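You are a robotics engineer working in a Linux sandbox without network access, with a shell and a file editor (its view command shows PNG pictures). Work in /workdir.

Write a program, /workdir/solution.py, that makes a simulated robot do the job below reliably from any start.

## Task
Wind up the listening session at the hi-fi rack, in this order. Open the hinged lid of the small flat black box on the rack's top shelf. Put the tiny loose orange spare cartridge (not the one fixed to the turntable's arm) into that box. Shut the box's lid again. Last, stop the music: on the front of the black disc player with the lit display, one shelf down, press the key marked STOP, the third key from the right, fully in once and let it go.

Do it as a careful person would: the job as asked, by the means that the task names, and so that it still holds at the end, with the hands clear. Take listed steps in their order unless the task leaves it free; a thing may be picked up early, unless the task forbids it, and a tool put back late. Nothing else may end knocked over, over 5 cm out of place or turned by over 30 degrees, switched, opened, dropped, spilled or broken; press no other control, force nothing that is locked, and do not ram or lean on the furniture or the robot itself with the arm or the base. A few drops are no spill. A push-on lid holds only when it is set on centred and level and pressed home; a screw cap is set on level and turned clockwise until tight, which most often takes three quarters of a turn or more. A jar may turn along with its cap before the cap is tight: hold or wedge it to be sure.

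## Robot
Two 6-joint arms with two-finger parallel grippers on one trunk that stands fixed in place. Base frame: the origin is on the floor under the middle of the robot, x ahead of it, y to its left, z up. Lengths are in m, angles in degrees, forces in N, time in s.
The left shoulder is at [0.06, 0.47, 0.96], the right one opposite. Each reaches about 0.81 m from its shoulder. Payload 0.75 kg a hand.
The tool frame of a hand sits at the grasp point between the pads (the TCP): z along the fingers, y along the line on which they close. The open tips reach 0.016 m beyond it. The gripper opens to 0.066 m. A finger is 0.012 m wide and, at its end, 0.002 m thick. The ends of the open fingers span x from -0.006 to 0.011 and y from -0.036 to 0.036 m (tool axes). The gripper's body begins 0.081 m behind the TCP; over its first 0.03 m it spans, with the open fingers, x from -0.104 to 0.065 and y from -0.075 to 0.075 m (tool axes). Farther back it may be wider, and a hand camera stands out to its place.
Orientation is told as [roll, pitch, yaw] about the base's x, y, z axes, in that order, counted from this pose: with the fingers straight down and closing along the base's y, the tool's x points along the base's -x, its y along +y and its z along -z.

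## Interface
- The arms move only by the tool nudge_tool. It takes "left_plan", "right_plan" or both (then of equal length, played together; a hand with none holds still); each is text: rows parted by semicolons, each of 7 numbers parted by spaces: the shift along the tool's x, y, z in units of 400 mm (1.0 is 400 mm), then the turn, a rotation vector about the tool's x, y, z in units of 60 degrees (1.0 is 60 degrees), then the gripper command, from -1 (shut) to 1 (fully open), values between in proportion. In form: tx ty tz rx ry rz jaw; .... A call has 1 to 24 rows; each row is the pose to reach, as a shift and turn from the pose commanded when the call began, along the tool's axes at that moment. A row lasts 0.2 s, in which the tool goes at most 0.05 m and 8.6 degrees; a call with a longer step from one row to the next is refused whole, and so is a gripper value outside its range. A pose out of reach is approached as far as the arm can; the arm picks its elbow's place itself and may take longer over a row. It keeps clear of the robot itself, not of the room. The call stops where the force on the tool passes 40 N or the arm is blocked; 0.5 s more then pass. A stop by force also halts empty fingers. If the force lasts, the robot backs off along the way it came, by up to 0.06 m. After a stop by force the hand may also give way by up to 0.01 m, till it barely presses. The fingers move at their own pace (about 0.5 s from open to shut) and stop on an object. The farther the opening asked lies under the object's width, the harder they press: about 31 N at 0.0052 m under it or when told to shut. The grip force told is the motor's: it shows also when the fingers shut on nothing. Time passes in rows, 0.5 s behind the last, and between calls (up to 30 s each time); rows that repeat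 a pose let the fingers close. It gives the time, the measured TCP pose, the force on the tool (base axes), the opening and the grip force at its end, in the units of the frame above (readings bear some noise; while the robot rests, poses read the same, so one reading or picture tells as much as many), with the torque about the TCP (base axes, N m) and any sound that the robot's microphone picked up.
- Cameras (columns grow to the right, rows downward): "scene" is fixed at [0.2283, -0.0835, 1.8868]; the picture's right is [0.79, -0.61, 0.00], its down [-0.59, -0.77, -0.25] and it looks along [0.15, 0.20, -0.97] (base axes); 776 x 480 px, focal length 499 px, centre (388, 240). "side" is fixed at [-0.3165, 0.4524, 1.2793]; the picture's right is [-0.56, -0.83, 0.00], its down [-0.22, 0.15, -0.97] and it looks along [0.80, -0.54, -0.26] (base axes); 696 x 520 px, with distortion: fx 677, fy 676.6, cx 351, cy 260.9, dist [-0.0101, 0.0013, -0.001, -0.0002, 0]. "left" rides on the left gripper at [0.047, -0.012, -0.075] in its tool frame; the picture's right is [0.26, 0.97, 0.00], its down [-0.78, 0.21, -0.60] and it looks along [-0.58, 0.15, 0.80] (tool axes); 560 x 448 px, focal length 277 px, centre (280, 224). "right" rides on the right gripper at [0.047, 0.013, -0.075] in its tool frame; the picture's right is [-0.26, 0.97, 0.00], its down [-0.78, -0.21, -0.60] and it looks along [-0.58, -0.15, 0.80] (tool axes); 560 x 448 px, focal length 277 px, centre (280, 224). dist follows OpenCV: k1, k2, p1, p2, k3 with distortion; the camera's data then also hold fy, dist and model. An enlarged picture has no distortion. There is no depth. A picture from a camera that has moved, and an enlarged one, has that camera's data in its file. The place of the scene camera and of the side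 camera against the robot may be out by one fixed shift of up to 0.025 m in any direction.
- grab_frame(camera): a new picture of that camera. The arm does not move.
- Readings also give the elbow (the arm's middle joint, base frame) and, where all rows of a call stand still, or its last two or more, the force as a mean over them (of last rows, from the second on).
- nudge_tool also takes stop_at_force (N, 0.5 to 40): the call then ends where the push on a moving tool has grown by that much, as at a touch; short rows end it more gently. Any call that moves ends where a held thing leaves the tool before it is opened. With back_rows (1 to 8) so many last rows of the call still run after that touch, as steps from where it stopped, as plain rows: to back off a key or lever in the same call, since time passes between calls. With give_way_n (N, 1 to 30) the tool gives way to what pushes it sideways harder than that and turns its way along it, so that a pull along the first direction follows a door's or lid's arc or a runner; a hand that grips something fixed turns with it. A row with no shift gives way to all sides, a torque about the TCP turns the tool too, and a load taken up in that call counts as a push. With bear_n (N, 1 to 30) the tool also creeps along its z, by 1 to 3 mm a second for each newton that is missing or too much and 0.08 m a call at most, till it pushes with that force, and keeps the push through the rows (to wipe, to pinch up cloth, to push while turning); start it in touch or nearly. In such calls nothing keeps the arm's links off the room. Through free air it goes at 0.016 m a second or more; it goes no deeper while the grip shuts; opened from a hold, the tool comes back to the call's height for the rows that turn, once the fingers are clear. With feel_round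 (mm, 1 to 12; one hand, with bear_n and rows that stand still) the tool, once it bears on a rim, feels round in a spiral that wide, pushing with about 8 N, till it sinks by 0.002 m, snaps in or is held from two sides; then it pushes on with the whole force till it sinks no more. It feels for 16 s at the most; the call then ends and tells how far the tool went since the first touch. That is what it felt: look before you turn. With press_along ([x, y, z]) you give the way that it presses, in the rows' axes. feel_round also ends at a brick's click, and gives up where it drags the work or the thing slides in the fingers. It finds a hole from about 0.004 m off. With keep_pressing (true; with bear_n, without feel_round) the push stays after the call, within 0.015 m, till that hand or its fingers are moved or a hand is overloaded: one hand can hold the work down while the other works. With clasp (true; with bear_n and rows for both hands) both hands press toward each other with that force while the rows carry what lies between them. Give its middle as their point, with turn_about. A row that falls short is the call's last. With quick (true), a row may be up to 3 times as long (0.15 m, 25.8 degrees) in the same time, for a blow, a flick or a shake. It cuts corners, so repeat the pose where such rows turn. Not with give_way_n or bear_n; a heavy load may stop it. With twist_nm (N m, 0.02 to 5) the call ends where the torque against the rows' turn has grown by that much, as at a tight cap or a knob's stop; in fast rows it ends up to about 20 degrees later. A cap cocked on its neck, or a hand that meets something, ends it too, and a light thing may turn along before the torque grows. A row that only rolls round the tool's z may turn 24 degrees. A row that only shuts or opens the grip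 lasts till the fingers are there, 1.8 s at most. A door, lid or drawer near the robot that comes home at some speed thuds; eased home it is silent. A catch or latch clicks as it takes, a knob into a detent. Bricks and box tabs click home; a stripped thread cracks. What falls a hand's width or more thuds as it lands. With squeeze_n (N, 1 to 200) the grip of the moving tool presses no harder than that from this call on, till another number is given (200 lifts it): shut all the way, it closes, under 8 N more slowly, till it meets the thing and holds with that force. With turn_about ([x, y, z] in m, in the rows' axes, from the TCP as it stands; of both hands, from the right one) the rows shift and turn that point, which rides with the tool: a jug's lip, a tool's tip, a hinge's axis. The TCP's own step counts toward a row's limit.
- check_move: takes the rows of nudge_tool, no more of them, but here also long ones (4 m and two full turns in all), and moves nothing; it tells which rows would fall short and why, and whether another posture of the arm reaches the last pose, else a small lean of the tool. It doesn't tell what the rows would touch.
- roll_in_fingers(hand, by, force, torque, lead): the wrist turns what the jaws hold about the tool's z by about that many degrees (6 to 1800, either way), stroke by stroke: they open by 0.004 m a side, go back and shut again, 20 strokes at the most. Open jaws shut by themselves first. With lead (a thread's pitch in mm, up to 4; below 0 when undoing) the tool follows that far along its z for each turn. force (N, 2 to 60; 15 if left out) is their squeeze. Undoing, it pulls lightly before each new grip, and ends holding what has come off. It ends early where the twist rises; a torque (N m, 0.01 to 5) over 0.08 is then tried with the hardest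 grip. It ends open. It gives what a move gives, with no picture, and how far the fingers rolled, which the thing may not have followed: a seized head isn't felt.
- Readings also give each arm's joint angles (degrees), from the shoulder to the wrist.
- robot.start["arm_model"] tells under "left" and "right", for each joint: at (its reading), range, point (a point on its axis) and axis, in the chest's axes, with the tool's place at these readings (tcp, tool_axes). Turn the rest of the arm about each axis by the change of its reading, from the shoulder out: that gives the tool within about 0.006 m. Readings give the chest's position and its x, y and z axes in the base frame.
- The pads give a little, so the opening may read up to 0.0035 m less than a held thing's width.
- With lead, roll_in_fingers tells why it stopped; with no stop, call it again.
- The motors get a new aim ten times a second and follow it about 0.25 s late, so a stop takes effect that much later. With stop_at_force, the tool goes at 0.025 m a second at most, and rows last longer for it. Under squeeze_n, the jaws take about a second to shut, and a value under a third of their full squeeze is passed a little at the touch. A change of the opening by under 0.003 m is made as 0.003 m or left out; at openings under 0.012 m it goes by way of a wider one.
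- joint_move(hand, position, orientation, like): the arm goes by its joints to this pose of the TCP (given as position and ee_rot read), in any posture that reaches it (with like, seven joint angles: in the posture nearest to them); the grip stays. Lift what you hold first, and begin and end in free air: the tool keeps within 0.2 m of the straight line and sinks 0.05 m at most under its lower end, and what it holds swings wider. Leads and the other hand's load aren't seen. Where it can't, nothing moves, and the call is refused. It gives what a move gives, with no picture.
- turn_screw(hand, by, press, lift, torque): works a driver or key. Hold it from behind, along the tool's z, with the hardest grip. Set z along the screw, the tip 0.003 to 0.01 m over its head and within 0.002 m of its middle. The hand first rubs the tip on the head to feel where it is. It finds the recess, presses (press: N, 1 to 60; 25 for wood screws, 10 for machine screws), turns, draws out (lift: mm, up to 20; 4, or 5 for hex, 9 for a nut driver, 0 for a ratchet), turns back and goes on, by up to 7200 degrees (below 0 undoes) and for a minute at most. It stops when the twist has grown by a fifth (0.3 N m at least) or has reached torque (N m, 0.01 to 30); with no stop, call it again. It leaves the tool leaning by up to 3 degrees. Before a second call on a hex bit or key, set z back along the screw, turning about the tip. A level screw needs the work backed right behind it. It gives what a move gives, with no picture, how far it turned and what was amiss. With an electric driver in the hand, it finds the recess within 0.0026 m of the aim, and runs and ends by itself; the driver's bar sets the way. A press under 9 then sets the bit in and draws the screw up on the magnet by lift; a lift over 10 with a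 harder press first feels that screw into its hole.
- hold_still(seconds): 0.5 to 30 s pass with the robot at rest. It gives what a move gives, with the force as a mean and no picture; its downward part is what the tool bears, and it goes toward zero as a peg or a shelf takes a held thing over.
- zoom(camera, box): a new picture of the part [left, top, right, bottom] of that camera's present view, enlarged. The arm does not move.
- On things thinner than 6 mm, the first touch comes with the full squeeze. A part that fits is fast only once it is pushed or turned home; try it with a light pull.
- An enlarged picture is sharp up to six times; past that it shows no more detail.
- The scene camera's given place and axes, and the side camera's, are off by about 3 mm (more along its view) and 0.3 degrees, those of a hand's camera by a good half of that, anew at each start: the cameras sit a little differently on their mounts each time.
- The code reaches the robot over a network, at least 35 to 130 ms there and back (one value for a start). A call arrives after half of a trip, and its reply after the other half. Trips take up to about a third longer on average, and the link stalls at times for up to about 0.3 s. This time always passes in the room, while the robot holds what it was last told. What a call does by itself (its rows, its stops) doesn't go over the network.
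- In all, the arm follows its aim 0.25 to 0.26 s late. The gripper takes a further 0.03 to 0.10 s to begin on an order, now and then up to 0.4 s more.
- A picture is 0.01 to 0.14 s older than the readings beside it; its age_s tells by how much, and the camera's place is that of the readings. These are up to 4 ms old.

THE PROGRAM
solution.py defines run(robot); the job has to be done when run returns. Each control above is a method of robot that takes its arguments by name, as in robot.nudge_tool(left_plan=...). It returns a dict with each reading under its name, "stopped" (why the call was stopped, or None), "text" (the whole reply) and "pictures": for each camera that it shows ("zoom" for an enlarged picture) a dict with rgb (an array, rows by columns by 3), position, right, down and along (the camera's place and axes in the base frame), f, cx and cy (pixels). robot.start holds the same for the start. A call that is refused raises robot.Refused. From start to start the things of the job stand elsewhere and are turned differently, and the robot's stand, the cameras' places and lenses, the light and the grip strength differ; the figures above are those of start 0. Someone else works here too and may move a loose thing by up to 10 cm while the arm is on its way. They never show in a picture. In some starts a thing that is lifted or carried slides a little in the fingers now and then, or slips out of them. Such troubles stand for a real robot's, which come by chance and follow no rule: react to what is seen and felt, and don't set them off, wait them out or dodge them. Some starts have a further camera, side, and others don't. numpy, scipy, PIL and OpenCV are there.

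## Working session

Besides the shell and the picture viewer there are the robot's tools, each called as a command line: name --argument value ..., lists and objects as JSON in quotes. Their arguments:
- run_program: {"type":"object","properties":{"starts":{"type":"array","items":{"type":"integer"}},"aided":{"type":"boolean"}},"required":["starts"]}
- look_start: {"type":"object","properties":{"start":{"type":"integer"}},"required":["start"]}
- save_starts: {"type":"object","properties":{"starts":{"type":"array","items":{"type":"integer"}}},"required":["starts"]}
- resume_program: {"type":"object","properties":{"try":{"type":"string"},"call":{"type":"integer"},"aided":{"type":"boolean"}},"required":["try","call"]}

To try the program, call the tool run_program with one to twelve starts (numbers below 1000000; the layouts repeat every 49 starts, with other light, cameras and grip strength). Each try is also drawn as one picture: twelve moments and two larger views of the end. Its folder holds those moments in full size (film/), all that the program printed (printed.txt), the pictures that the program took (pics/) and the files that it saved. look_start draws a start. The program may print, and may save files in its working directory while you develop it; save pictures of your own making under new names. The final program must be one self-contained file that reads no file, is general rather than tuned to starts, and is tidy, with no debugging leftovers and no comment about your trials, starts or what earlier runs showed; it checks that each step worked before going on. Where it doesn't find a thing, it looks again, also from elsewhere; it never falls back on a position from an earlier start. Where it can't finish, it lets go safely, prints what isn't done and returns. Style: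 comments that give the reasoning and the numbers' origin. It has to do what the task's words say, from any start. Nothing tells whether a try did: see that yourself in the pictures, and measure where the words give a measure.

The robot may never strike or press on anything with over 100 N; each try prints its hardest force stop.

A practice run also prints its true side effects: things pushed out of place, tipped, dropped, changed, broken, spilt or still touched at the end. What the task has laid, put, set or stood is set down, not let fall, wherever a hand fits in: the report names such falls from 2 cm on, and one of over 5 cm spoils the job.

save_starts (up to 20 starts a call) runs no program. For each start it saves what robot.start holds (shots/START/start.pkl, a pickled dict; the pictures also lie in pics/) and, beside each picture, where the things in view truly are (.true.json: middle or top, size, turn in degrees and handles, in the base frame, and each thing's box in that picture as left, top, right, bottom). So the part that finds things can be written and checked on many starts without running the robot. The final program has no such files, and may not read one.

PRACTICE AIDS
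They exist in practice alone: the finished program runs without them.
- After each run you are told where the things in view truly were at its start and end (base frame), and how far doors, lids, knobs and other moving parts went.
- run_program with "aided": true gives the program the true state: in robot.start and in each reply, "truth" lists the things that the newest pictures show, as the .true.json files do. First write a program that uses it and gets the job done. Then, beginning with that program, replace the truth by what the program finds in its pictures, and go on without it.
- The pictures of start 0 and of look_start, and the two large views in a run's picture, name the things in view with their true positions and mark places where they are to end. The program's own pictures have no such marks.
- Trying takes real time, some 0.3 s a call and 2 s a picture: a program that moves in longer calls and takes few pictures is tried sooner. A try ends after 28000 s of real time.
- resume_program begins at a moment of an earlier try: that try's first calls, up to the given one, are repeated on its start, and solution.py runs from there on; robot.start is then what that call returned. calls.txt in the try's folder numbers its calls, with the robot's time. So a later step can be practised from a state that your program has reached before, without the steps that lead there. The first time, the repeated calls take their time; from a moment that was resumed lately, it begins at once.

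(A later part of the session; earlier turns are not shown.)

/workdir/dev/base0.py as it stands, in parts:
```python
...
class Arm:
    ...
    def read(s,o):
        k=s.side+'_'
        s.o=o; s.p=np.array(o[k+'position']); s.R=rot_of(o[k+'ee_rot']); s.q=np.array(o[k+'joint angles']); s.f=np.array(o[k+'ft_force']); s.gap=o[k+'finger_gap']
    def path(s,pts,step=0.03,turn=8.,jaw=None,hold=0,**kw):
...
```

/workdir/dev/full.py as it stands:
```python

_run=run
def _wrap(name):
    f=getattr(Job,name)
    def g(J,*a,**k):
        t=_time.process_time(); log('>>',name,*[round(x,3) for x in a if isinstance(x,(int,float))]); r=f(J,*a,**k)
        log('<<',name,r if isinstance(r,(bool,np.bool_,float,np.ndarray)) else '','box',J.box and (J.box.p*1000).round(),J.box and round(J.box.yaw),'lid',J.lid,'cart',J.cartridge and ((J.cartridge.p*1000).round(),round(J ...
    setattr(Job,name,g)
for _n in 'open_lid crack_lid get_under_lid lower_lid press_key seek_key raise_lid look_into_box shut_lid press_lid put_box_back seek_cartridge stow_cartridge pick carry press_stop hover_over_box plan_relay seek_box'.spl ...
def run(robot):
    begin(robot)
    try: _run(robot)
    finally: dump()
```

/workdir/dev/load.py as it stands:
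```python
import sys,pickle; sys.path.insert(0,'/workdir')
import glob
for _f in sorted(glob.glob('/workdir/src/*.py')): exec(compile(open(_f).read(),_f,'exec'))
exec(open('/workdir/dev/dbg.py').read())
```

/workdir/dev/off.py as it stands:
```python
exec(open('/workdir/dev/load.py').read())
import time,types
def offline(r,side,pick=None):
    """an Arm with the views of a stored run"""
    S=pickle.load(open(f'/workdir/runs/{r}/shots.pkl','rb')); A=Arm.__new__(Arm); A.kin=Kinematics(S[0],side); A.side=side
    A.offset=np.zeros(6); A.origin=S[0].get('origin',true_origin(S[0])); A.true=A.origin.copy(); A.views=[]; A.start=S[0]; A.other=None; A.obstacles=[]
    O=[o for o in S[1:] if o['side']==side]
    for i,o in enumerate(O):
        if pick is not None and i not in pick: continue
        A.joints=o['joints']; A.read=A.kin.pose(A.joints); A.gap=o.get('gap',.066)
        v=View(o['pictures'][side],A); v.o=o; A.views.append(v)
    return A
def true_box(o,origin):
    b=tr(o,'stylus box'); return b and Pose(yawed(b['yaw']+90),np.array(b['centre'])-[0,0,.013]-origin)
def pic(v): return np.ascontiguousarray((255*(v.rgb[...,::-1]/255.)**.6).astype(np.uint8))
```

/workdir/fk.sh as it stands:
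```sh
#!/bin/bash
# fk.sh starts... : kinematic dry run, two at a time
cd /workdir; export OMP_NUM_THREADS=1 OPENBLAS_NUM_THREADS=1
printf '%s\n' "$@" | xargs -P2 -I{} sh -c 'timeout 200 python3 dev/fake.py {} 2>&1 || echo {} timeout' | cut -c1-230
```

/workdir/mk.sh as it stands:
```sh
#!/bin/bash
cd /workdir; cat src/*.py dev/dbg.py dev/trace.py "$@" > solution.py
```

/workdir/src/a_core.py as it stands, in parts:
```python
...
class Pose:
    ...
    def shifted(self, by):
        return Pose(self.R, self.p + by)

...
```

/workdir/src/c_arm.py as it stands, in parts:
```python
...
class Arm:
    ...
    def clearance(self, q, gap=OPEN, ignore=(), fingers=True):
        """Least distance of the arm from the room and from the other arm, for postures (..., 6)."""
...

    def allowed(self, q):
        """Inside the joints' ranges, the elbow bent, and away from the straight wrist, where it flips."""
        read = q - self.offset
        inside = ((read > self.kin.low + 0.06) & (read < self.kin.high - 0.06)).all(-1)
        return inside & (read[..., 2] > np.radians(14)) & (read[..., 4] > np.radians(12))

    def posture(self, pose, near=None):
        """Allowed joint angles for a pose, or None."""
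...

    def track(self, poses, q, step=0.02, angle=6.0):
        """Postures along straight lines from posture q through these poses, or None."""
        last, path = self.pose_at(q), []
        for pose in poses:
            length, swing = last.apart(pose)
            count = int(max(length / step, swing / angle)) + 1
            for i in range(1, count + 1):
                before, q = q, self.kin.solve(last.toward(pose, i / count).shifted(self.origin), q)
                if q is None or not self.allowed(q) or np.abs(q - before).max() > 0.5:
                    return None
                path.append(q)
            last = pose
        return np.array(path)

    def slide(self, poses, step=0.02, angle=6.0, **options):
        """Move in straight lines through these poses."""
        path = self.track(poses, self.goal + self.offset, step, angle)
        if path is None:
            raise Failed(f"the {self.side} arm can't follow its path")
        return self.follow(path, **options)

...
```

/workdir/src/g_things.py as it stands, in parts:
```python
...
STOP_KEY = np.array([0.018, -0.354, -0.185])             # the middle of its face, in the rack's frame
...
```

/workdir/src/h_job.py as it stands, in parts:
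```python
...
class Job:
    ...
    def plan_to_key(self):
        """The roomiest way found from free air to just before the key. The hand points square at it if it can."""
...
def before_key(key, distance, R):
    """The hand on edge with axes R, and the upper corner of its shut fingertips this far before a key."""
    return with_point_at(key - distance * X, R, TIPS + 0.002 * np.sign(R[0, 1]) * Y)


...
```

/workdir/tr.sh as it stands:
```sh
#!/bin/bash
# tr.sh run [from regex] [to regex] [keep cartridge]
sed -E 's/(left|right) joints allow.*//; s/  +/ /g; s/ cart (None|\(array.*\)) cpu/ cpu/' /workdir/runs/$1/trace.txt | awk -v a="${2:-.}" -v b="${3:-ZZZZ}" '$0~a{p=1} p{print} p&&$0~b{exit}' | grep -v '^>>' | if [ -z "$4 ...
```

```bash
cd /workdir && cat > /tmp/b.py <<'E'
exec(open('/workdir/dev/off.py').read())
A=offline('019_start3','right',pick=[]); A.joints=np.radians([-3.5,-30,91,0,110,0]); J=Job.__new__(Job); J.right=A
for dx in (-.15,-.1,-.05,0,.05,.1):
  for dy in (-.15,-.1,-.05,0,.05,.1,.15):
    A.origin=np.array([.478+dx,.194+dy,.886])
    try: way=J.plan_to_key()
    except Failed as e: print(dx,dy,e); continue
    q=A.posture(way[0]); path=A.track(way,q); q=path[-1]; so=way[-1]; z=so.R[:,2]; out=[]
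    for aside,down in ((0.022, 0.010), (0.032, 0.006), (0.014, 0.014)):
        p=A.track([so.shifted(-aside*so.R[:,0]-down*Z)],q,0.008); out.append('X' if p is None else '%d'%(A.clearance(p,0).min()*1000))
    for dyk,dzk in((0,0),(.006,.004),(-.006,.004),(.006,-.004),(-.006,-.004)):
        k=STOP_KEY+[0,dyk,dzk]; p=A.track([before_key(k,0.008,so.R),before_key(k+0.009*Z,-0.03,so.R)],q,0.004); out.append('.' if p is not None else 'x')
    print(dx,dy,'h%d d%d roll%d'%(np.degrees(np.arctan2(z[1],z[0])),np.degrees(np.arcsin(-z[2])),np.sign(so.R[1,0])),'room %d'%(A.clearance(path,0).min()*1000),'q',np.degrees(q).round(),'minq5 %d'%np.degrees(path[:,4].min()),*out,flush=True)
E
python3 /tmp/b.py
```

```text
-0.15 -0.15 h0 d55 roll-1 room 1 q [  49.   34.  146. -131.   35.   90.] minq5 20 0 2 -3 . . . . .
-0.15 -0.1 h0 d55 roll-1 room 1 q [  56.   34.  139. -114.   32.   78.] minq5 25 0 2 -3 . . . . .
-0.15 -0.05 h0 d55 roll-1 room 1 q [ 61.  36. 130. -97.  31.  65.] minq5 30 0 2 -3 . . . . .
-0.15 0 h0 d55 roll-1 room 1 q [ 65.  39. 120. -82.  32.  51.] minq5 31 0 2 -3 . . . . .
-0.15 0.05 h0 d55 roll-1 room 1 q [ 69.  43. 109. -69.  35.  39.] minq5 34 0 2 -3 . . . . .
-0.15 0.1 h0 d55 roll-1 room 1 q [ 71.  47.  97. -59.  39.  29.] minq5 39 0 2 -3 . . . . .
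-0.15 0.15 h0 d55 roll-1 room 0 q [ 73.  53.  83. -51.  45.  20.] minq5 45 0 2 -3 . . . . .
-0.1 -0.15 h0 d49 roll-1 room 15 q [  43.   37.  141. -136.   40.   88.] minq5 12 17 16 18 . . . . .
-0.1 -0.1 h0 d49 roll-1 room 15 q [  51.   38.  134. -121.   36.   79.] minq5 12 17 16 18 . . . . .
-0.1 -0.05 h0 d49 roll-1 room 15 q [  56.   40.  125. -106.   35.   68.] minq5 17 17 16 18 . . . . .
-0.1 0 h0 d49 roll-1 room 15 q [ 61.  42. 116. -92.  35.  55.] minq5 22 17 16 18 . . . . .
-0.1 0.05 h0 d49 roll-1 room 15 q [ 64.  46. 105. -79.  37.  44.] minq5 29 17 16 18 . . . . .
-0.1 0.1 h0 d49 roll-1 room 15 q [ 67.  51.  93. -68.  41.  33.] minq5 35 17 16 18 . . . . .
-0.1 0.15 h0 d49 roll-1 room 15 q [ 69.  57.  79. -59.  46.  23.] minq5 43 17 16 18 . . . . .
-0.05 -0.15 h0 d28 roll-1 room 18 q [  43.   52.  134. -139.   67.   95.] minq5 23 18 18 18 . . . . .
-0.05 -0.1 h0 d28 roll-1 room 18 q [  50.   51.  128. -129.   61.   89.] minq5 26 17 16 17 . . . . .
-0.05 -0.05 h0 d28 roll-1 room 15 q [  56.   52.  120. -120.   58.   82.] minq5 30 14 14 15 . . . . .
-0.05 0 h0 d31 roll-1 room 19 q [  60.   52.  111. -109.   52.   71.] minq5 34 18 17 18 . . . . .
-0.05 0.05 h0 d31 roll-1 room 17 q [  63.   55.  100. -100.   51.   61.] minq5 36 16 16 16 . . . . .
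-0.05 0.1 h0 d31 roll-1 room 16 q [ 66.  59.  88. -91.  52.  51.] minq5 40 13 13 12 . . . . .
-0.05 0.15 h0 d37 roll-1 room 20 q [ 67.  63.  74. -75.  50.  33.] minq5 45 X X X . . . . .
0 -0.15 h0 d24 roll-1 room 19 q [  36.   54.  127. -144.   65.   90.] minq5 17 19 20 19 . . . . .
0 -0.1 h0 d24 roll-1 room 19 q [  44.   54.  121. -134.   61.   85.] minq5 22 20 20 19 . . . . .
0 -0.05 h0 d24 roll-1 room 20 q [  50.   55.  113. -125.   58.   79.] minq5 27 20 20 19 . . . . .
0 0 h0 d24 roll-1 room 20 q [  55.   57.  104. -116.   55.   71.] minq5 32 20 20 19 . . . . .
0 0.05 h0 d24 roll-1 room 20 q [  59.   60.   93. -107.   54.   62.] minq5 37 20 20 20 . . . . .
0 0.1 h0 d28 roll-1 room 20 q [ 61.  63.  81. -95.  51.  48.] minq5 43 X X X . . . . .
0 0.15 h20 d24 roll-1 room 14 q [  59.   63.   84. -122.   43.   59.] minq5 29 19 X X . . . . .
0.05 -0.15 h0 d24 roll-1 room 20 q [  31.   54.  119. -147.   59.   86.] minq5 16 20 20 19 . . . . .
0.05 -0.1 h0 d24 roll-1 room 20 q [  38.   55.  113. -137.   55.   81.] minq5 21 20 20 19 . . . . .
0.05 -0.05 h0 d24 roll-1 room 20 q [  44.   57.  105. -128.   53.   74.] minq5 26 20 20 20 . . . . .
0.05 0 h0 d24 roll-1 room 20 q [  49.   59.   96. -118.   51.   66.] minq5 31 20 20 20 . . . . .
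0.05 0.05 h0 d24 roll-1 room 20 q [  53.   63.   85. -108.   50.   56.] minq5 36 20 X 20 . . . . .
0.05 0.1 h20 d24 roll-1 room 14 q [  51.   62.   87. -134.   40.   66.] minq5 22 19 20 19 . . . . .
0.05 0.15 the STOP key is out of reach
0.1 -0.15 h0 d24 roll-1 room 20 q [  27.   56.  109. -149.   52.   81.] minq5 16 20 20 20 . . . . .
0.1 -0.1 h0 d24 roll-1 room 20 q [  33.   57.  103. -139.   49.   76.] minq5 20 20 20 20 . . . . .
0.1 -0.05 h0 d24 roll-1 room 20 q [  39.   59.   96. -129.   47.   69.] minq5 25 20 20 20 . . . . .
0.1 0 h0 d24 roll-1 room 20 q [  44.   62.   87. -118.   46.   60.] minq5 30 20 20 20 . . . . .
0.1 0.05 h20 d24 roll-1 room 14 q [  42.   62.   88. -147.   38.   72.] minq5 16 19 20 19 . . . . .
0.1 0.1 the STOP key is out of reach
0.1 0.15 the STOP key is out of reach
```

```bash
cd /workdir && python3 - <<'E'
p='src/c_arm.py'; s=open(p).read()
s=s.replace('''    def allowed(self, q):
        """Inside the joints' ranges, the elbow bent, and away from the straight wrist, where it flips."""
        read = q - self.offset
        inside = ((read > self.kin.low + 0.06) & (read < self.kin.high - 0.06)).all(-1)
        return inside & (read[..., 2] > np.radians(14)) & (read[..., 4] > np.radians(12))
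''','''    def allowed(self, q, spare=1.0):
        """Inside the joints' ranges, the elbow bent, and away from the straight wrist, where it flips."""
        read = q - self.offset
        inside = ((read > self.kin.low + 0.06 * spare) & (read < self.kin.high - 0.06 * spare)).all(-1)
        return inside & (read[..., 2] > np.radians(14) * spare) & (read[..., 4] > np.radians(13) * spare)
''')
s=s.replace("def track(self, poses, q, step=0.02, angle=6.0):","def track(self, poses, q, step=0.02, angle=6.0, spare=1.0):")
s=s.replace("if q is None or not self.allowed(q) or np.abs(q - before).max() > 0.5:","if q is None or not self.allowed(q, spare) or np.abs(q - before).max() > 0.5:")
s=s.replace('''        """Move in straight lines through these poses."""
        path = self.track(poses, self.goal + self.offset, step, angle)
''','''        """Move in straight lines through these poses. This may use up margins that the plans keep."""
        path = self.track(poses, self.goal + self.offset, step, angle, spare=0.4)
''')
open(p,'w').write(s)
E
sed -i 's/,q,0.008); out/,q,0.008,spare=.4); out/; s/for dx in (-.15,-.1,-.05,0,.05,.1)/for dx in (-.1,-.05,0,.05)/; s/for dy in (-.15,-.1,-.05,0,.05,.1,.15)/for dy in (-.15,-.1,.1,.15)/' /tmp/b.py; python3 /tmp/b.py; ./mk.sh dev/full.py; ./fk.sh 2 7
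```

```text
-0.1 -0.15 h0 d49 roll-1 room 15 q [  43.   37.  141. -136.   40.   88.] minq5 18 17 16 18 . . . . .
-0.1 -0.1 h0 d49 roll-1 room 15 q [  51.   38.  134. -121.   36.   79.] minq5 17 17 16 18 . . . . .
-0.1 0.1 h0 d49 roll-1 room 15 q [ 67.  51.  93. -68.  41.  33.] minq5 35 17 16 18 . . . . .
-0.1 0.15 h0 d49 roll-1 room 15 q [ 69.  57.  79. -59.  46.  23.] minq5 43 17 16 18 . . . . .
-0.05 -0.15 h0 d28 roll-1 room 18 q [  43.   52.  134. -139.   67.   95.] minq5 23 18 18 18 . . . . .
-0.05 -0.1 h0 d28 roll-1 room 18 q [  50.   51.  128. -129.   61.   89.] minq5 26 17 16 17 . . . . .
-0.05 0.1 h0 d31 roll-1 room 16 q [ 66.  59.  88. -91.  52.  51.] minq5 40 13 13 12 . . . . .
-0.05 0.15 h0 d37 roll-1 room 20 q [ 67.  63.  74. -75.  50.  33.] minq5 45 20 20 20 . . . . .
0 -0.15 h0 d24 roll-1 room 19 q [  36.   54.  127. -144.   65.   90.] minq5 17 19 20 19 . . . . .
0 -0.1 h0 d24 roll-1 room 19 q [  44.   54.  121. -134.   61.   85.] minq5 22 20 20 19 . . . . .
0 0.1 h0 d28 roll-1 room 20 q [ 61.  63.  81. -95.  51.  48.] minq5 43 20 20 20 . . . . .
0 0.15 h20 d24 roll-1 room 14 q [  59.   63.   84. -122.   43.   59.] minq5 29 19 20 19 . . . . .
0.05 -0.15 h0 d24 roll-1 room 20 q [  31.   54.  119. -147.   59.   86.] minq5 16 20 20 19 . . . . .
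0.05 -0.1 h0 d24 roll-1 room 20 q [  38.   55.  113. -137.   55.   81.] minq5 21 20 20 19 . . . . .
0.05 0.1 h20 d24 roll-1 room 14 q [  51.   62.   87. -134.   40.   66.] minq5 22 19 20 19 . . . . .
0.05 0.15 the STOP key is out of reach
7 [-0.1 -0.1] cart -0.27 0 rows 1163 room 11 carry:1211 l h-23 d36 ->y0.08 h-30 Done. 21s
2 [-0.1 -0.1] cart -0.27 0 rows 1212 room 11 carry:1211 l h-24 d36 ->y0.08 h-30 Done. 22s
```

run_program --starts '[6,7,5,18,21,24]' --aided true

```text
start 6: the program ran to its end; ended at 392 s after 191 calls; force stops 0; side effects: none; picture: runs/034_start6/film.png
truly, at the start (base frame, m): stylus box lid middle [0.501, 0.306, 0.916], turned to -0.0 degrees (shut 0.0, open 105.0); spare cartridge middle [0.503, -0.066, 0.893], turned 1.0 degrees; stylus box middle [0.502, 0.306, 0.899], turned -77.0 degrees; disc player stop key middle [0.548, -0.108, 0.701], slid to -0.0 (shut 0.0, open 0.002); brass weight middle [0.565, 0.186, 0.986], turned -90.0 degrees; fir cone middle [0.601, -0.728, 0.967], turned -96.0 degrees; black turntable start key middle [0.565, -0.161, 0.98], slid to -0.0 (shut 0.0, open 0.002)
truly, at the end (base frame, m): stylus box lid middle [0.498, 0.303, 0.916], turned to -0.0 degrees (shut 0.0, open 105.0); spare cartridge middle [0.48, 0.305, 0.899], turned 82.0 degrees; stylus box middle [0.499, 0.303, 0.899], turned -78.0 degrees; disc player stop key middle [0.548, -0.108, 0.701], slid to -0.0 (shut 0.0, open 0.002)
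truly, parts that move: stylus box lid turns from 0 (shut) to 105 (open) degrees: -0 at the start, -0 to 90.1 on the way, -0 at the end; disc player stop key slides from 0 (shut) to 2 (open) mm: -0 at the start, -0 to 2 on the way, -0 at the end; black turntable start key slides from 0 (shut) to 2 (open) mm: -0 at the start, -0 to -0 on the way, -0 at the end; black turntable platter turns from 0 (shut) to 360 (open) degrees: -0 at the start, -0 to -0 on the way, 0 at the end; turntable lid turns from 0 (shut) to 75 (open) degrees: -0 at the start, -0 to -0 on the way, -0 at the end; black turntable speed key slides from 0 (shut) to 2 (open) mm: -0 at the start, -0 to -0 on the way, -0 at the end; disc tray slides from 0 (shut) to 150 (open) mm: 0 at the start, 0 to 0 on the way, 0 at the end; disc player open key slides from 0 (shut) to 2 (open) mm: -0 at the start, -0 to -0 on the way, -0 at the end
Done.

start 7: the program ran to its end; ended at 348 s after 165 calls; force stops 1, the hardest at 40 N; side effects: none; picture: runs/034_start7/film.png
truly, at the start (base frame, m): stylus box lid middle [0.41, 0.159, 0.916], turned to -0.0 degrees (shut 0.0, open 105.0); spare cartridge middle [0.357, -0.18, 0.893], turned -90.0 degrees; stylus box middle [0.411, 0.159, 0.899], turned -103.0 degrees; disc player stop key middle [0.398, -0.258, 0.701], slid to -0.0 (shut 0.0, open 0.002); brass weight middle [0.415, 0.036, 0.986], turned -90.0 degrees; black turntable speed key middle [0.415, -0.271, 0.98], slid to -0.0 (shut 0.0, open 0.002); black turntable start key middle [0.415, -0.311, 0.98], slid to -0.0 (shut 0.0, open 0.002); turntable lid middle [0.571, -0.146, 1.028], turned to -0.0 degrees (shut 0.0, open 75.0); record middle [0.59, -0.096,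 0.995], turned -90.0 degrees; black turntable platter middle [0.59, -0.096, 0.981], turned to -0.0 degrees (shut 0.0, open 360.0); black turntable middle [0.577, -0.146, 0.952], turned -90.0 degrees; fir cone middle [0.44, -0.065, 0.791], turned -86.0 degrees; fir cone middle [0.45, -0.24, 0.789], turned -88.0 degrees; black turntable cue lever middle [0.632, -0.326, 0.985], turned to -0.0 degrees (shut 0.0, open 50.0)
truly, at the end (base frame, m): stylus box lid middle [0.411, 0.155, 0.916], turned to -0.0 degrees (shut 0.0, open 105.0); spare cartridge middle [0.411, 0.17, 0.899], turned -42.0 degrees; stylus box middle [0.412, 0.154, 0.899], turned -101.0 degrees; disc player stop key middle [0.398, -0.258, 0.701], slid to -0.0 (shut 0.0, open 0.002); black turntable start key middle [0.415, -0.311, 0.98], slid to -0.0 (shut 0.0, open 0.002); black turntable speed key middle [0.415, -0.271, 0.98], slid to -0.0 (shut 0.0, open 0.002)
truly, parts that move: stylus box lid turns from 0 (shut) to 105 (open) degrees: -0 at the start, -0 to 90.1 on the way, -0 at the end; disc player stop key slides from 0 (shut) to 2 (open) mm: -0 at the start, -0 to 2 on the way, -0 at the end; black turntable speed key slides from 0 (shut) to 2 (open) mm: -0 at the start, -0 to -0 on the way, -0 at the end; black turntable start key slides from 0 (shut) to 2 (open) mm: -0 at the start, -0 to -0 on the way, -0 at the end; turntable lid turns from 0 (shut) to 75 (open) degrees: -0 at the start, -0 to -0 on the way, -0 at the end; black turntable platter turns from 0 (shut) to 360 (open) degrees: -0 at the start, -0 to -0 on the way, 0 at the end; black turntable cue lever turns from 0 (shut) to 50 (open) degrees: -0 at the start, -0 to -0 on the way, -0 at the end; disc tray slides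 from 0 (shut) to 150 (open) mm: 0 at the start, 0 to 0 on the way, 0 at the end
Done.

start 5: the program ran to its end; ended at 371 s after 173 calls; force stops 3, the hardest at 45 N; side effects: cd player stop is still touched; picture: runs/034_start5/film.png
truly, at the start (base frame, m): stylus box lid middle [0.388, 0.315, 0.916], turned to -0.0 degrees (shut 0.0, open 105.0); spare cartridge middle [0.307, -0.03, 0.893], turned -90.0 degrees; stylus box middle [0.389, 0.315, 0.899], turned -83.0 degrees; disc player stop key middle [0.348, -0.108, 0.701], slid to -0.0 (shut 0.0, open 0.002); brass weight middle [0.365, 0.186, 0.986], turned -90.0 degrees; fir cone middle [0.401, -0.728, 0.967], turned -96.0 degrees; black turntable start key middle [0.365, -0.161, 0.98], slid to -0.0 (shut 0.0, open 0.002); black turntable speed key middle [0.365, -0.121, 0.98], slid to -0.0 (shut 0.0, open 0.002); record middle [0.54, 0.054, 0.995], turned -90.0 degrees; black turntable platter middle [0.54, 0.054, 0.981], turned to -0.0 degrees (shut 0.0, open 360.0); fir cone middle [0.349, -0.855, 0.965], turned 76.0 degrees; black turntable cue lever middle [0.582, -0.176, 0.985], turned to -0.0 degrees (shut 0.0, open 50.0)
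truly, at the end (base frame, m): stylus box lid middle [0.397, 0.306, 0.916], turned to -0.0 degrees (shut 0.0, open 105.0); spare cartridge middle [0.39, 0.311, 0.899], turned -20.0 degrees; stylus box middle [0.398, 0.306, 0.899], turned -81.0 degrees; disc player stop key middle [0.349, -0.108, 0.701], slid to 0.0013 (shut 0.0, open 0.002); disc player pause key middle [0.348, -0.07, 0.701], slid to -0.0 (shut 0.0, open 0.002); disc player back key middle [0.348, -0.148, 0.701], slid to -0.0 (shut 0.0, open 0.002); disc player play key middle [0.348, -0.03, 0.701], slid to -0.0 (shut 0.0, open 0.002); disc player next key middle [0.348, -0.184, 0.701], slid to -0.0 (shut 0.0, open 0.002); fir cone middle [0.4, -0.09, 0.789], turned -88.0 degrees; disc player open key middle [0.348, 0.02, 0.701], slid to -0.0 (shut 0.0, open 0.002); red ornament middle [0.35, -0.249, 0.649], turned -90.0 degrees; disc player middle [0.525, 0.0, 0.698], turned -90.0 degrees; black turntable speed key middle [0.365, -0.121, 0.98], slid to -0.0 (shut 0.0, open 0.002); black turntable start key middle [0.365, -0.161, 0.98], slid to -0.0 (shut 0.0, open 0.002); black turntable middle [0.527, 0.004, 0.952], turned -90.0 degrees; audio converter middle [0.475, -0.002, 0.439], turned -90.0 degrees
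truly, parts that move: stylus box lid turns from 0 (shut) to 105 (open) degrees: -0 at the start, -0 to 90.1 on the way, -0 at the end; disc player stop key slides from 0 (shut) to 2 (open) mm: -0 at the start, -0 to 2 on the way, 1.3 at the end; black turntable start key slides from 0 (shut) to 2 (open) mm: -0 at the start, -0 to -0 on the way, -0 at the end; black turntable speed key slides from 0 (shut) to 2 (open) mm: -0 at the start, -0 to -0 on the way, -0 at the end; black turntable platter turns from 0 (shut) to 360 (open) degrees: -0 at the start, -0 to -0 on the way, 0 at the end; black turntable cue lever turns from 0 (shut) to 50 (open) degrees: -0 at the start, -0 to -0 on the way, -0 at the end; turntable lid turns from 0 (shut) to 75 (open) degrees: -0 at the start, -0 to -0 on the way, -0 at the end; disc player open key slides from 0 (shut) to 2 (open) mm: -0 at the start, -0 to -0 on the way, -0 at the end
Done.

start 18: the program ran to its end; ended at 345 s after 158 calls; force stops 2, the hardest at 55 N; side effects: cd player stop is still touched; picture: runs/034_start18/film.png
truly, at the start (base frame, m): stylus box lid middle [0.329, 0.195, 0.916], turned to -0.0 degrees (shut 0.0, open 105.0); spare cartridge middle [0.304, -0.178, 0.893], turned -159.0 degrees; stylus box middle [0.33, 0.195, 0.899], turned -90.0 degrees; disc player stop key middle [0.348, -0.208, 0.701], slid to -0.0 (shut 0.0, open 0.002); brass weight middle [0.365, 0.086, 0.986], turned -90.0 degrees; black turntable speed key middle [0.365, -0.221, 0.98], slid to -0.0 (shut 0.0, open 0.002); black turntable start key middle [0.365, -0.261, 0.98], slid to -0.0 (shut 0.0, open 0.002); turntable lid middle [0.521, -0.096, 1.028], turned to -0.0 degrees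 (shut 0.0, open 75.0); record middle [0.54, -0.046, 0.995], turned -90.0 degrees; black turntable platter middle [0.54, -0.046, 0.981], turned to -0.0 degrees (shut 0.0, open 360.0); black turntable middle [0.527, -0.096, 0.952], turned -90.0 degrees; fir cone middle [0.39, -0.015, 0.791], turned -86.0 degrees; fir cone middle [0.4, -0.19, 0.789], turned -88.0 degrees; black turntable cue lever middle [0.582, -0.276, 0.985], turned to -0.0 degrees (shut 0.0, open 50.0); black turntable arm tube middle [0.636, -0.246, 1.022], turned to -0.1 degrees (shut 0.0, open 14.0); black turntable tonearm middle [0.643, -0.246, 1.016], turned to -0.0 degrees (shut 0.0, open 51.0)
truly, at the end (base frame, m): stylus box lid middle [0.336, 0.188, 0.916], turned to -0.0 degrees (shut 0.0, open 105.0); spare cartridge middle [0.326, 0.2, 0.899], turned -23.0 degrees; stylus box middle [0.337, 0.188, 0.899], turned -85.0 degrees; disc player stop key middle [0.348, -0.208, 0.701], slid to -0.0 (shut 0.0, open 0.002); disc player pause key middle [0.348, -0.17, 0.701], slid to -0.0 (shut 0.0, open 0.002); disc player back key middle [0.348, -0.248, 0.701], slid to -0.0 (shut 0.0, open 0.002); disc player play key middle [0.348, -0.13, 0.701], slid to -0.0 (shut 0.0, open 0.002); disc player next key middle [0.348, -0.284, 0.701], slid to -0.0 (shut 0.0, open 0.002); fir cone middle [0.4, -0.19, 0.789], turned -88.0 degrees; disc player open key middle [0.348, -0.08, 0.701], slid to -0.0 (shut 0.0, open 0.002); red ornament middle [0.35, -0.349, 0.649], turned -90.0 degrees; disc player middle [0.525, -0.1, 0.698], turned -90.0 degrees; fir cone middle [0.39, -0.015, 0.791], turned -86.0 degrees; disc tray middle [0.441, 0.025, 0.726], slid to 0.0 (shut 0.0, open 0.15); black turntable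 speed key middle [0.365, -0.221, 0.98], slid to -0.0 (shut 0.0, open 0.002); black turntable start key middle [0.365, -0.261, 0.98], slid to -0.0 (shut 0.0, open 0.002)
truly, parts that move: stylus box lid turns from 0 (shut) to 105 (open) degrees: -0 at the start, -0 to 90 on the way, -0 at the end; disc player stop key slides from 0 (shut) to 2 (open) mm: -0 at the start, -0 to 2 on the way, -0 at the end; black turntable speed key slides from 0 (shut) to 2 (open) mm: -0 at the start, -0 to -0 on the way, -0 at the end; black turntable start key slides from 0 (shut) to 2 (open) mm: -0 at the start, -0 to -0 on the way, -0 at the end; turntable lid turns from 0 (shut) to 75 (open) degrees: -0 at the start, -0 to -0 on the way, -0 at the end; black turntable platter turns from 0 (shut) to 360 (open) degrees: -0 at the start, -0 to -0 on the way, 0 at the end; black turntable cue lever turns from 0 (shut) to 50 (open) degrees: -0 at the start, -0 to -0 on the way, -0 at the end; black turntable arm tube turns from 0 (shut) to 14 (open) degrees: -0.1 at the start, -0.1 to -0.1 on the way, -0.1 at the end
Done.

start 21: the program ran to its end; ended at 385 s after 174 calls; force stops 2, the hardest at 40 N; side effects: none; picture: runs/034_start21/film.png
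truly, at the start (base frame, m): stylus box lid middle [0.329, 0.195, 0.916], turned to -0.0 degrees (shut 0.0, open 105.0); spare cartridge middle [0.304, -0.172, 0.893], turned -166.0 degrees; stylus box middle [0.33, 0.195, 0.899], turned -90.0 degrees; brass weight middle [0.365, 0.086, 0.986], turned -90.0 degrees; black turntable start key middle [0.365, -0.261, 0.98], slid to -0.0 (shut 0.0, open 0.002); black turntable speed key middle [0.365, -0.221, 0.98], slid to -0.0 (shut 0.0, open 0.002); black turntable cue lever middle [0.582, -0.276, 0.985], turned to -0.0 degrees (shut 0.0, open 50.0); record middle [0.54, -0.046, 0.995], turned -90.0 degrees; black turntable platter middle [0.54, -0.046, 0.981], turned to -0.0 degrees (shut 0.0, open 360.0); turntable lid middle [0.521, -0.096, 1.028], turned to -0.0 degrees (shut 0.0, open 75.0); fir cone middle [0.401, -0.828, 0.967], turned -96.0 degrees; fir cone middle [0.39, -0.015, 0.791], turned -86.0 degrees; black turntable arm tube middle [0.636, -0.246, 1.022], turned to -0.1 degrees (shut 0.0, open 14.0); black turntable tonearm middle [0.643, -0.246, 1.016], turned to -0.0 degrees (shut 0.0, open 51.0); black turntable middle [0.527, -0.096, 0.952], turned -90.0 degrees
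truly, at the end (base frame, m): stylus box lid middle [0.332, 0.193, 0.916], turned to -0.0 degrees (shut 0.0, open 105.0); spare cartridge middle [0.326, 0.21, 0.899], turned -25.0 degrees; stylus box middle [0.333, 0.193, 0.899], turned -87.0 degrees; disc player play key middle [0.348, -0.13, 0.701], slid to -0.0 (shut 0.0, open 0.002); disc player open key middle [0.348, -0.08, 0.701], slid to -0.0 (shut 0.0, open 0.002); fir cone middle [0.4, -0.19, 0.789], turned -88.0 degrees; fir cone middle [0.39, -0.015, 0.791], turned -86.0 degrees; fir cone middle [0.445, -0.088, 0.79], turned -93.0 degrees; disc player power key middle [0.348, 0.085, 0.675], slid to -0.0 (shut 0.0, open 0.002); disc tray middle [0.441, 0.025, 0.726], slid to 0.0 (shut 0.0, open 0.15); black turntable speed key middle [0.365, -0.221, 0.98], slid to -0.0 (shut 0.0, open 0.002); black turntable start key middle [0.365, -0.261, 0.98], slid to -0.0 (shut 0.0, open 0.002); disc player middle [0.525, -0.1, 0.698], turned -90.0 degrees; brass weight middle [0.365, 0.086, 0.986], turned -90.0 degrees; black turntable middle [0.527, -0.096, 0.952], turned -90.0 degrees; black turntable platter middle [0.54, -0.046, 0.981], turned to 0.0 degrees (shut 0.0, open 360.0)
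truly, parts that move: stylus box lid turns from 0 (shut) to 105 (open) degrees: -0 at the start, -0 to 90 on the way, -0 at the end; black turntable start key slides from 0 (shut) to 2 (open) mm: -0 at the start, -0 to -0 on the way, -0 at the end; black turntable speed key slides from 0 (shut) to 2 (open) mm: -0 at the start, -0 to -0 on the way, -0 at the end; black turntable cue lever turns from 0 (shut) to 50 (open) degrees: -0 at the start, -0 to -0 on the way, -0 at the end; black turntable platter turns from 0 (shut) to 360 (open) degrees: -0 at the start, -0 to -0 on the way, 0 at the end; turntable lid turns from 0 (shut) to 75 (open) degrees: -0 at the start, -0 to -0 on the way, -0 at the end; black turntable arm tube turns from 0 (shut) to 14 (open) degrees: -0.1 at the start, -0.1 to -0.1 on the way, -0.1 at the end; black turntable tonearm turns from 0 (shut) to 51 (open) degrees: -0 at the start, -0 to -0 on the way, 0 at the end
Stopped, as the STOP key isn't seen. Not done: press STOP.

start 24: the program ran to its end; ended at 421 s after 196 calls; force stops 0; side effects: none; picture: runs/034_start24/film.png
truly, at the start (base frame, m): stylus box lid middle [0.429, 0.095, 0.916], turned to -0.0 degrees (shut 0.0, open 105.0); spare cartridge middle [0.406, -0.305, 0.893], turned -2.0 degrees; stylus box middle [0.43, 0.095, 0.899], turned -90.0 degrees; disc player stop key middle [0.448, -0.308, 0.701], slid to -0.0 (shut 0.0, open 0.002); brass weight middle [0.465, -0.014, 0.986], turned -90.0 degrees; black turntable speed key middle [0.465, -0.321, 0.98], slid to -0.0 (shut 0.0, open 0.002); black turntable start key middle [0.465, -0.361, 0.98], slid to -0.0 (shut 0.0, open 0.002); turntable lid middle [0.621, -0.196, 1.028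], turned to -0.0 degrees (shut 0.0, open 75.0); record middle [0.64, -0.146, 0.995], turned -90.0 degrees; black turntable platter middle [0.64, -0.146, 0.981], turned to -0.0 degrees (shut 0.0, open 360.0); fir cone middle [0.49, -0.115, 0.791], turned -86.0 degrees; black turntable middle [0.627, -0.196, 0.952], turned -90.0 degrees
truly, at the end (base frame, m): stylus box lid middle [0.426, 0.098, 0.916], turned to -0.0 degrees (shut 0.0, open 105.0); spare cartridge middle [0.417, 0.11, 0.899], turned 64.0 degrees; stylus box middle [0.427, 0.098, 0.899], turned -96.0 degrees; disc player stop key middle [0.448, -0.308, 0.701], slid to -0.0 (shut 0.0, open 0.002); black turntable start key middle [0.465, -0.361, 0.98], slid to -0.0 (shut 0.0, open 0.002); black turntable speed key middle [0.465, -0.321, 0.98], slid to -0.0 (shut 0.0, open 0.002)
truly, parts that move: stylus box lid turns from 0 (shut) to 105 (open) degrees: -0 at the start, -0 to 90 on the way, -0 at the end; disc player stop key slides from 0 (shut) to 2 (open) mm: -0 at the start, -0 to 2 on the way, -0 at the end; black turntable speed key slides from 0 (shut) to 2 (open) mm: -0 at the start, -0 to -0 on the way, -0 at the end; black turntable start key slides from 0 (shut) to 2 (open) mm: -0 at the start, -0 to -0 on the way, -0 at the end; turntable lid turns from 0 (shut) to 75 (open) degrees: -0 at the start, -0 to -0 on the way, -0 at the end; black turntable platter turns from 0 (shut) to 360 (open) degrees: -0 at the start, -0 to -0 on the way, 0 at the end; disc player power key slides from 0 (shut) to 2 (open) mm: -0 at the start, -0 to -0 on the way, -0 at the end; disc tray slides from 0 (shut) to 150 (open) mm: 0 at the start, 0 to 0 on the way, 0 at the end
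Done.
```

```bash
cd /workdir && ./sm.sh 034; for s in 5 18 21; do echo == $s; grep "CAL right" runs/034_start$s/trace.txt; ./tr.sh 034_start$s '>> press_stop' | sed -E 's/box [-0-9 ]+y[-0-9]+ t[0-9]+( lid [-0-9.]+)?//; s/stops so far.*at [0-9]+ N//; s/stopped in row ([0-9]+) \(right hand\): the force on the tool passed its l[a-z]*/r\1/' | tail -n +2; done
```

```text
== 034_start18 [-3.   4.  -0.5] Done.
seek_box h(2,51,0) h(45,85,-20) h(0,85,-48) h(49,68,-97) crack 117/2.6 get_under+ raise(57,67,90) pick+ carry lower(58,66,28) press(61,63,0) h(61,63,-90) h(-2,76,-50) h(47,74,-11) h(9,44,5) !thread(lean 27) !thread(lean 26) !press_ke press_key+ !back_out
== 034_start21 [ 0.  3. -2.] Stopped, as the STOP key isn't seen. Not done: press STOP.
seek_box h(2,51,0) h(48,86,-18) h(4,88,-41) h(55,82,-69) h(57,63,-92) crack 119/2.9 get_under+ raise(60,67,90) pick+ carry !lower_li lower(66,65,51) press(66,65,52) lower(67,65,23) press(69,63,0) h(69,63,-89) h(3,77,-43) h(49,77,-8) h(5,49,3) !back_out(lean 13) !back_out
== 034_start24 [ 4.5  3.5 -2. ] Done.
seek_box h(2,51,0) h(43,87,-22) h(0,83,-57) h(54,66,-91) crack 119/3.9 get_under- get_under+ raise(63,67,90) plan_relay pick+ carry pick+ carry lower(63,67,27) press(66,63,0) h(66,63,-90) h(-2,78,-45) h(40,80,-20) h(-1,54,-6) press_key+
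== 034_start5 [-4.   0.5 -3.5] Done.
seek_box h(61,71,7) h(0,88,-20) h(50,82,-50) h(3,75,-92) h(57,62,-92) crack 117/4.0 get_under+ raise(61,67,90) pick+ carry !lower_li lower(65,65,55) press(65,65,55) !lower_li lower(69,65,44) press(72,61,0) h(72,61,-90) h(4,73,-42) h(51,71,1) h(70,62,9) !thread(lean 5) press_key+ !back_out
== 034_start6 [ 4.   8.5 -1. ] Done.
seek_box h(-26,62,13) h(47,91,-7) h(-2,91,-33) h(49,91,-61) h(53,67,-104) h(53,69,-86) crack 115/3.3 get_under+ raise(49,67,90) pick+ carry lower(49,67,33) press(51,66,0) h(51,66,-90) h(1,73,-40) h(46,76,-2) h(-29,59,12) press_key+
== 034_start7 [-0.5  0.  -2.5] Done.
seek_box h(33,65,-13) h(-3,87,-42) h(47,69,-96) crack 118/3.3 get_under+ raise(52,67,90) pick+ carry !lower_li lower(58,65,41) press(60,61,0) h(60,61,-90) h(-1,76,-49) h(42,75,-22) h(34,60,-11) press_key+
== 5
CAL right 6 [ 0.69  0.09  0.09 -2.33  1.09 -1.03] [-4.5  0.5 -4.5] 0.2289135181907174
press_sto:1228 r n27 t332 tip -82 -239 93 h0 d73 g0 f -4 -19 -5 |  
thread:1283 r n11 t335 tip -84 -238 54 h2 d72 g0 f 2 1 6 |  
thread:1283 r n12 t338 tip -85 -238 6 h2 d72 g0 f 0 2 5 |  
thread:1283 r n10 t341 tip -85 -238 -42 h2 d72 g0 f 0 0 4 |  
thread:1283 r n12 t344 tip -84 -238 -90 h2 d72 g0 f 0 2 5 |  
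thread:1283 r n9 t346 tip -112 -237 -128 h52 d89 g0 f -5 -15 4 |  
thread:1283 r n7 t348 tip -119 -239 -139 h178 d74 g0 f -8 -15 4 |  
thread:1283 r n11 t351 tip -67 -237 -157 h19 d88 g0 f 0 3 4 |  the right wrist leant on something, up to 5 N 
thread:1283 r n9 t354 tip -25 -239 -180 h1 d71 g0 f 0 0 5 |  
thread:1283 r n21 t358 tip -4 -355 -190 h0 d58 g0 f 3 11 -10 |  
seek_key:1287 r n5 t360 tip -3 -330 -195 h0 d58 g0 f -4 -10 7 |  
<< seek_key [ 0.018 -0.3571 -0.1811] box [68. 65. 0.] 9 lid 0 cpu 0.1
press_key:1251 r n8 t362 tip 6 -358 -186 h0 d58 g0 f 2 11 -9 |  
press_key:1254 r n3 t364 tip 16 -355 -182 h0 d58 g0 f -3 -7 3 |  
press_key:1254 r n2 t365 tip 17 -355 -181 h0 d58 g0 f -4 -5 0 |  KEY 0.9 heard: click 
press_key:1254 r n2 t366 tip 18 -354 -181 h0 d58 g0 f -6 -5 0 |  KEY 2.0 
press_key:1254 r n2 t367 tip 19 -354 -181 h0 d58 g0 f -7 2 0 |  KEY 2.0 
press_key:1258 r n5 t368 tip 16 -354 -181 h0 d56 g0 f 29 10 -8 |  
<< press_key True box [68. 65. 0.] 9 lid 0 cpu 0.1
back_out:1241 r n17 t371 tip 18 -354 -181 h-6 d56 g0 f 0 1 0 |  KEY 1.3 STOP r6 stops so far: 3, the harde
<< press_stop box [68. 65. 0.] 9 lid 0 cpu 9.0
== 18
CAL right 6 [ 0.7  -0.06 -0.06 -2.08  1.05  2.3 ] [-3.  3. -2.] 0.18430495025589486
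press_sto:1228 r n25 t308 tip -86 -242 90 h0 d73 g0 f 0 0 3 |  
thread:1283 r n11 t310 tip -86 -238 52 h0 d72 g0 f 1 1 5 |  
thread:1283 r n12 t313 tip -86 -238 4 h1 d72 g0 f 0 1 6 |  
thread:1283 r n10 t316 tip -87 -238 -44 h0 d72 g0 f 0 0 5 |  
thread:1283 r n12 t319 tip -87 -238 -93 h1 d73 g0 f 0 2 5 |  
thread:1283 r n10 t322 tip -113 -238 -130 h13 d89 g0 f -6 -11 3 |  
thread:1283 r n9 t324 tip -124 -237 -141 h179 d74 g0 f -7 -11 4 |  
thread:1283 r n11 t327 tip -70 -234 -154 h35 d89 g0 f -2 0 10 |  the right wrist leant on something, up to 27 N
thread:1283 r n7 t329 tip -27 -238 -185 h0 d71 g0 f 1 3 5 |  the right wrist leant on something, up to 26 N
thread:1283 r n21 t333 tip -3 -353 -190 h0 d55 g0 f 1 9 -12 |  
seek_key:1287 r n5 t335 tip -1 -328 -197 h0 d54 g0 f 0 -7 8 |  
<< seek_key [ 0.018 -0.356 -0.184] box [ 8. 47. 0.] 5 lid 0 cpu 0.1
press_key:1251 r n7 t337 tip 7 -355 -190 h0 d55 g0 f 3 9 -12 |  
press_key:1254 r n3 t338 tip 15 -356 -188 h0 d55 g0 f -5 -3 0 |  
press_key:1254 r n2 t339 tip 17 -356 -186 h0 d55 g0 f -3 1 -7 |  KEY 0.2 heard: click
press_key:1254 r n2 t340 tip 18 -356 -187 h0 d55 g0 f -6 0 -7 |  KEY 1.6 heard: click
press_key:1254 r n2 t341 tip 19 -356 -187 h0 d56 g0 f -11 -4 -2 |  KEY 2.0 
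press_key:1258 r n5 t344 tip 17 -356 -187 h0 d54 g0 f 0 0 0 |  STOP r5 
<< press_key True box [ 8. 47. 0.] 5 lid 0 cpu 0.1
back_out:1241 r n19 t345 tip 17 -356 -186 h0 d54 g0 f 0 -1 0 |  STOP r4 stops so far: 2, the hardest at 55 
<< press_stop box [ 8. 47. 0.] 5 lid 0 cpu 9.3
== 21
CAL right 6 [-0.21 -0.02 -0.02  0.62  0.51  1.29] [-1.5 -1.   0. ] 0.2317682535114869
press_sto:1228 r n24 t356 tip -86 -301 90 h0 d73 g0 f 1 0 5 |  
thread:1283 r n11 t359 tip -89 -300 50 h0 d72 g0 f 0 0 6 |  
thread:1283 r n12 t362 tip -90 -299 3 h0 d72 g0 f 1 1 7 |  
thread:1283 r n10 t365 tip -91 -298 -45 h0 d73 g0 f 0 1 6 |  
thread:1283 r n12 t368 tip -90 -298 -93 h0 d72 g0 f 0 2 6 |  
thread:1283 r n10 t370 tip -115 -300 -132 h0 d87 g0 f -5 -9 5 |  
thread:1283 r n7 t373 tip -129 -298 -143 h179 d74 g0 f -7 -10 5 |  
thread:1283 r n13 t375 tip -89 -297 -150 h176 d84 g0 f 5 9 -3 |  right hand out of reach, approached as far as the arm can: row 9 (row 9: the arm would meet the robot's body;
thread:1283 r n8 t376 tip -88 -297 -150 h176 d84 g0 f 3 8 -1 |  right hand out of reach, approached as far as the arm can: row 1 (row 1: the arm would meet the robot's body; 
thread:1283 r n14 t377 tip -88 -298 -150 h176 d84 g0 f 3 6 -2 |  right hand out of reach, approached as far as the arm can: row 1 (row 1: the arm would meet the robot's body;
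seek_key:1287 r n5 t377 tip -88 -298 -150 h176 d84 g0 f 2 7 -2 |  right hand out of reach, approached as far as the arm can: row 1 (row 1: the arm would meet the robot's body
seek_key:1287 r n3 t379 tip -77 -283 -140 h160 d85 g0 f -5 -8 -1 |  
seek_key:1287 r n4 t380 tip -88 -299 -150 h-179 d84 g0 f 5 6 0 |  right hand out of reach, approached as far as the arm can: row 2 (row 2: the arm would meet the robot's body
back_out:1241 r n11 t383 tip -78 -257 -134 h171 d85 g0 f -9 -17 4 |  the right wrist leant on something, up to 13 N 
back_out:1244 r n5 t385 tip -94 -251 -125 h179 d75 g0 f -2 -3 0 |  STOP r5 stops so far: 2, the hardest at 
```

```bash
cd /workdir && ls runs/034_start5/film runs/034_start18/film; ls runs/034_start5/pics | grep -c side; ls runs/034_start18/pics | grep -c side; grep -m1 "robot's body" runs/034_start21/trace.txt | cut -c100-500; tail -22 runs/034_start5/calls.txt; tail -3 runs/034_start5/trace.txt | cut -c1-400
```

```text
runs/034_start18/film:
00_0s.png
01_12s.png
02_37s.png
03_57s.png
04_77s.png
05_101s.png
06_135s.png
07_163s.png
08_205s.png
09_247s.png
10_293s.png
11_345s.png

runs/034_start5/film:
00_0s.png
01_18s.png
02_48s.png
03_66s.png
04_85s.png
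05_117s.png
06_138s.png
07_175s.png
08_210s.png
09_256s.png
10_331s.png
11_371s.png
2
2
 -2 66 13 y-25 t0 right hand out of reach, approached as far as the arm can: row 9 (row 9: the arm would meet the robot's body; short by 0.008 m and 1.0 degrees) the right wrist 
152 317.7 s nudge_tool
153 331.4 s nudge_tool
154 332.5 s nudge_tool
155 335.4 s nudge_tool
156 338.4 s nudge_tool
157 341.1 s nudge_tool
158 344.1 s nudge_tool
159 346.5 s nudge_tool
160 348.5 s nudge_tool
161 351.3 s nudge_tool
162 353.7 s nudge_tool
163 358.5 s nudge_tool
164 360.1 s nudge_tool
165 360.2 s grab_frame
166 362.4 s nudge_tool
167 363.6 s nudge_tool
168 364.6 s nudge_tool
169 365.6 s nudge_tool
170 366.6 s nudge_tool
171 368.2 s nudge_tool
172 369.9 s nudge_tool
173 370.7 s joint_move
<< press_key True box [68. 65.  0.] 9 lid 0 cart (array([ -22., -274.,    8.]), 1) cpu 0.1
back_out:1241    r n17 t371 tip 18 -354 -181 h-6 d56 g0 f 0 1 0 | box 70 62 13 y9 t0 lid -0.0 KEY 1.3 | c 62 67 13 y-20 t0 STOP stopped in row 6 (right hand): the force on the tool passed its limit  stops so far: 3, the hardest at 45 N
<< press_stop  box [68. 65.  0.] 9 lid 0 cart (array([ -22., -274.,    8.]), 1) cpu 9.0
```

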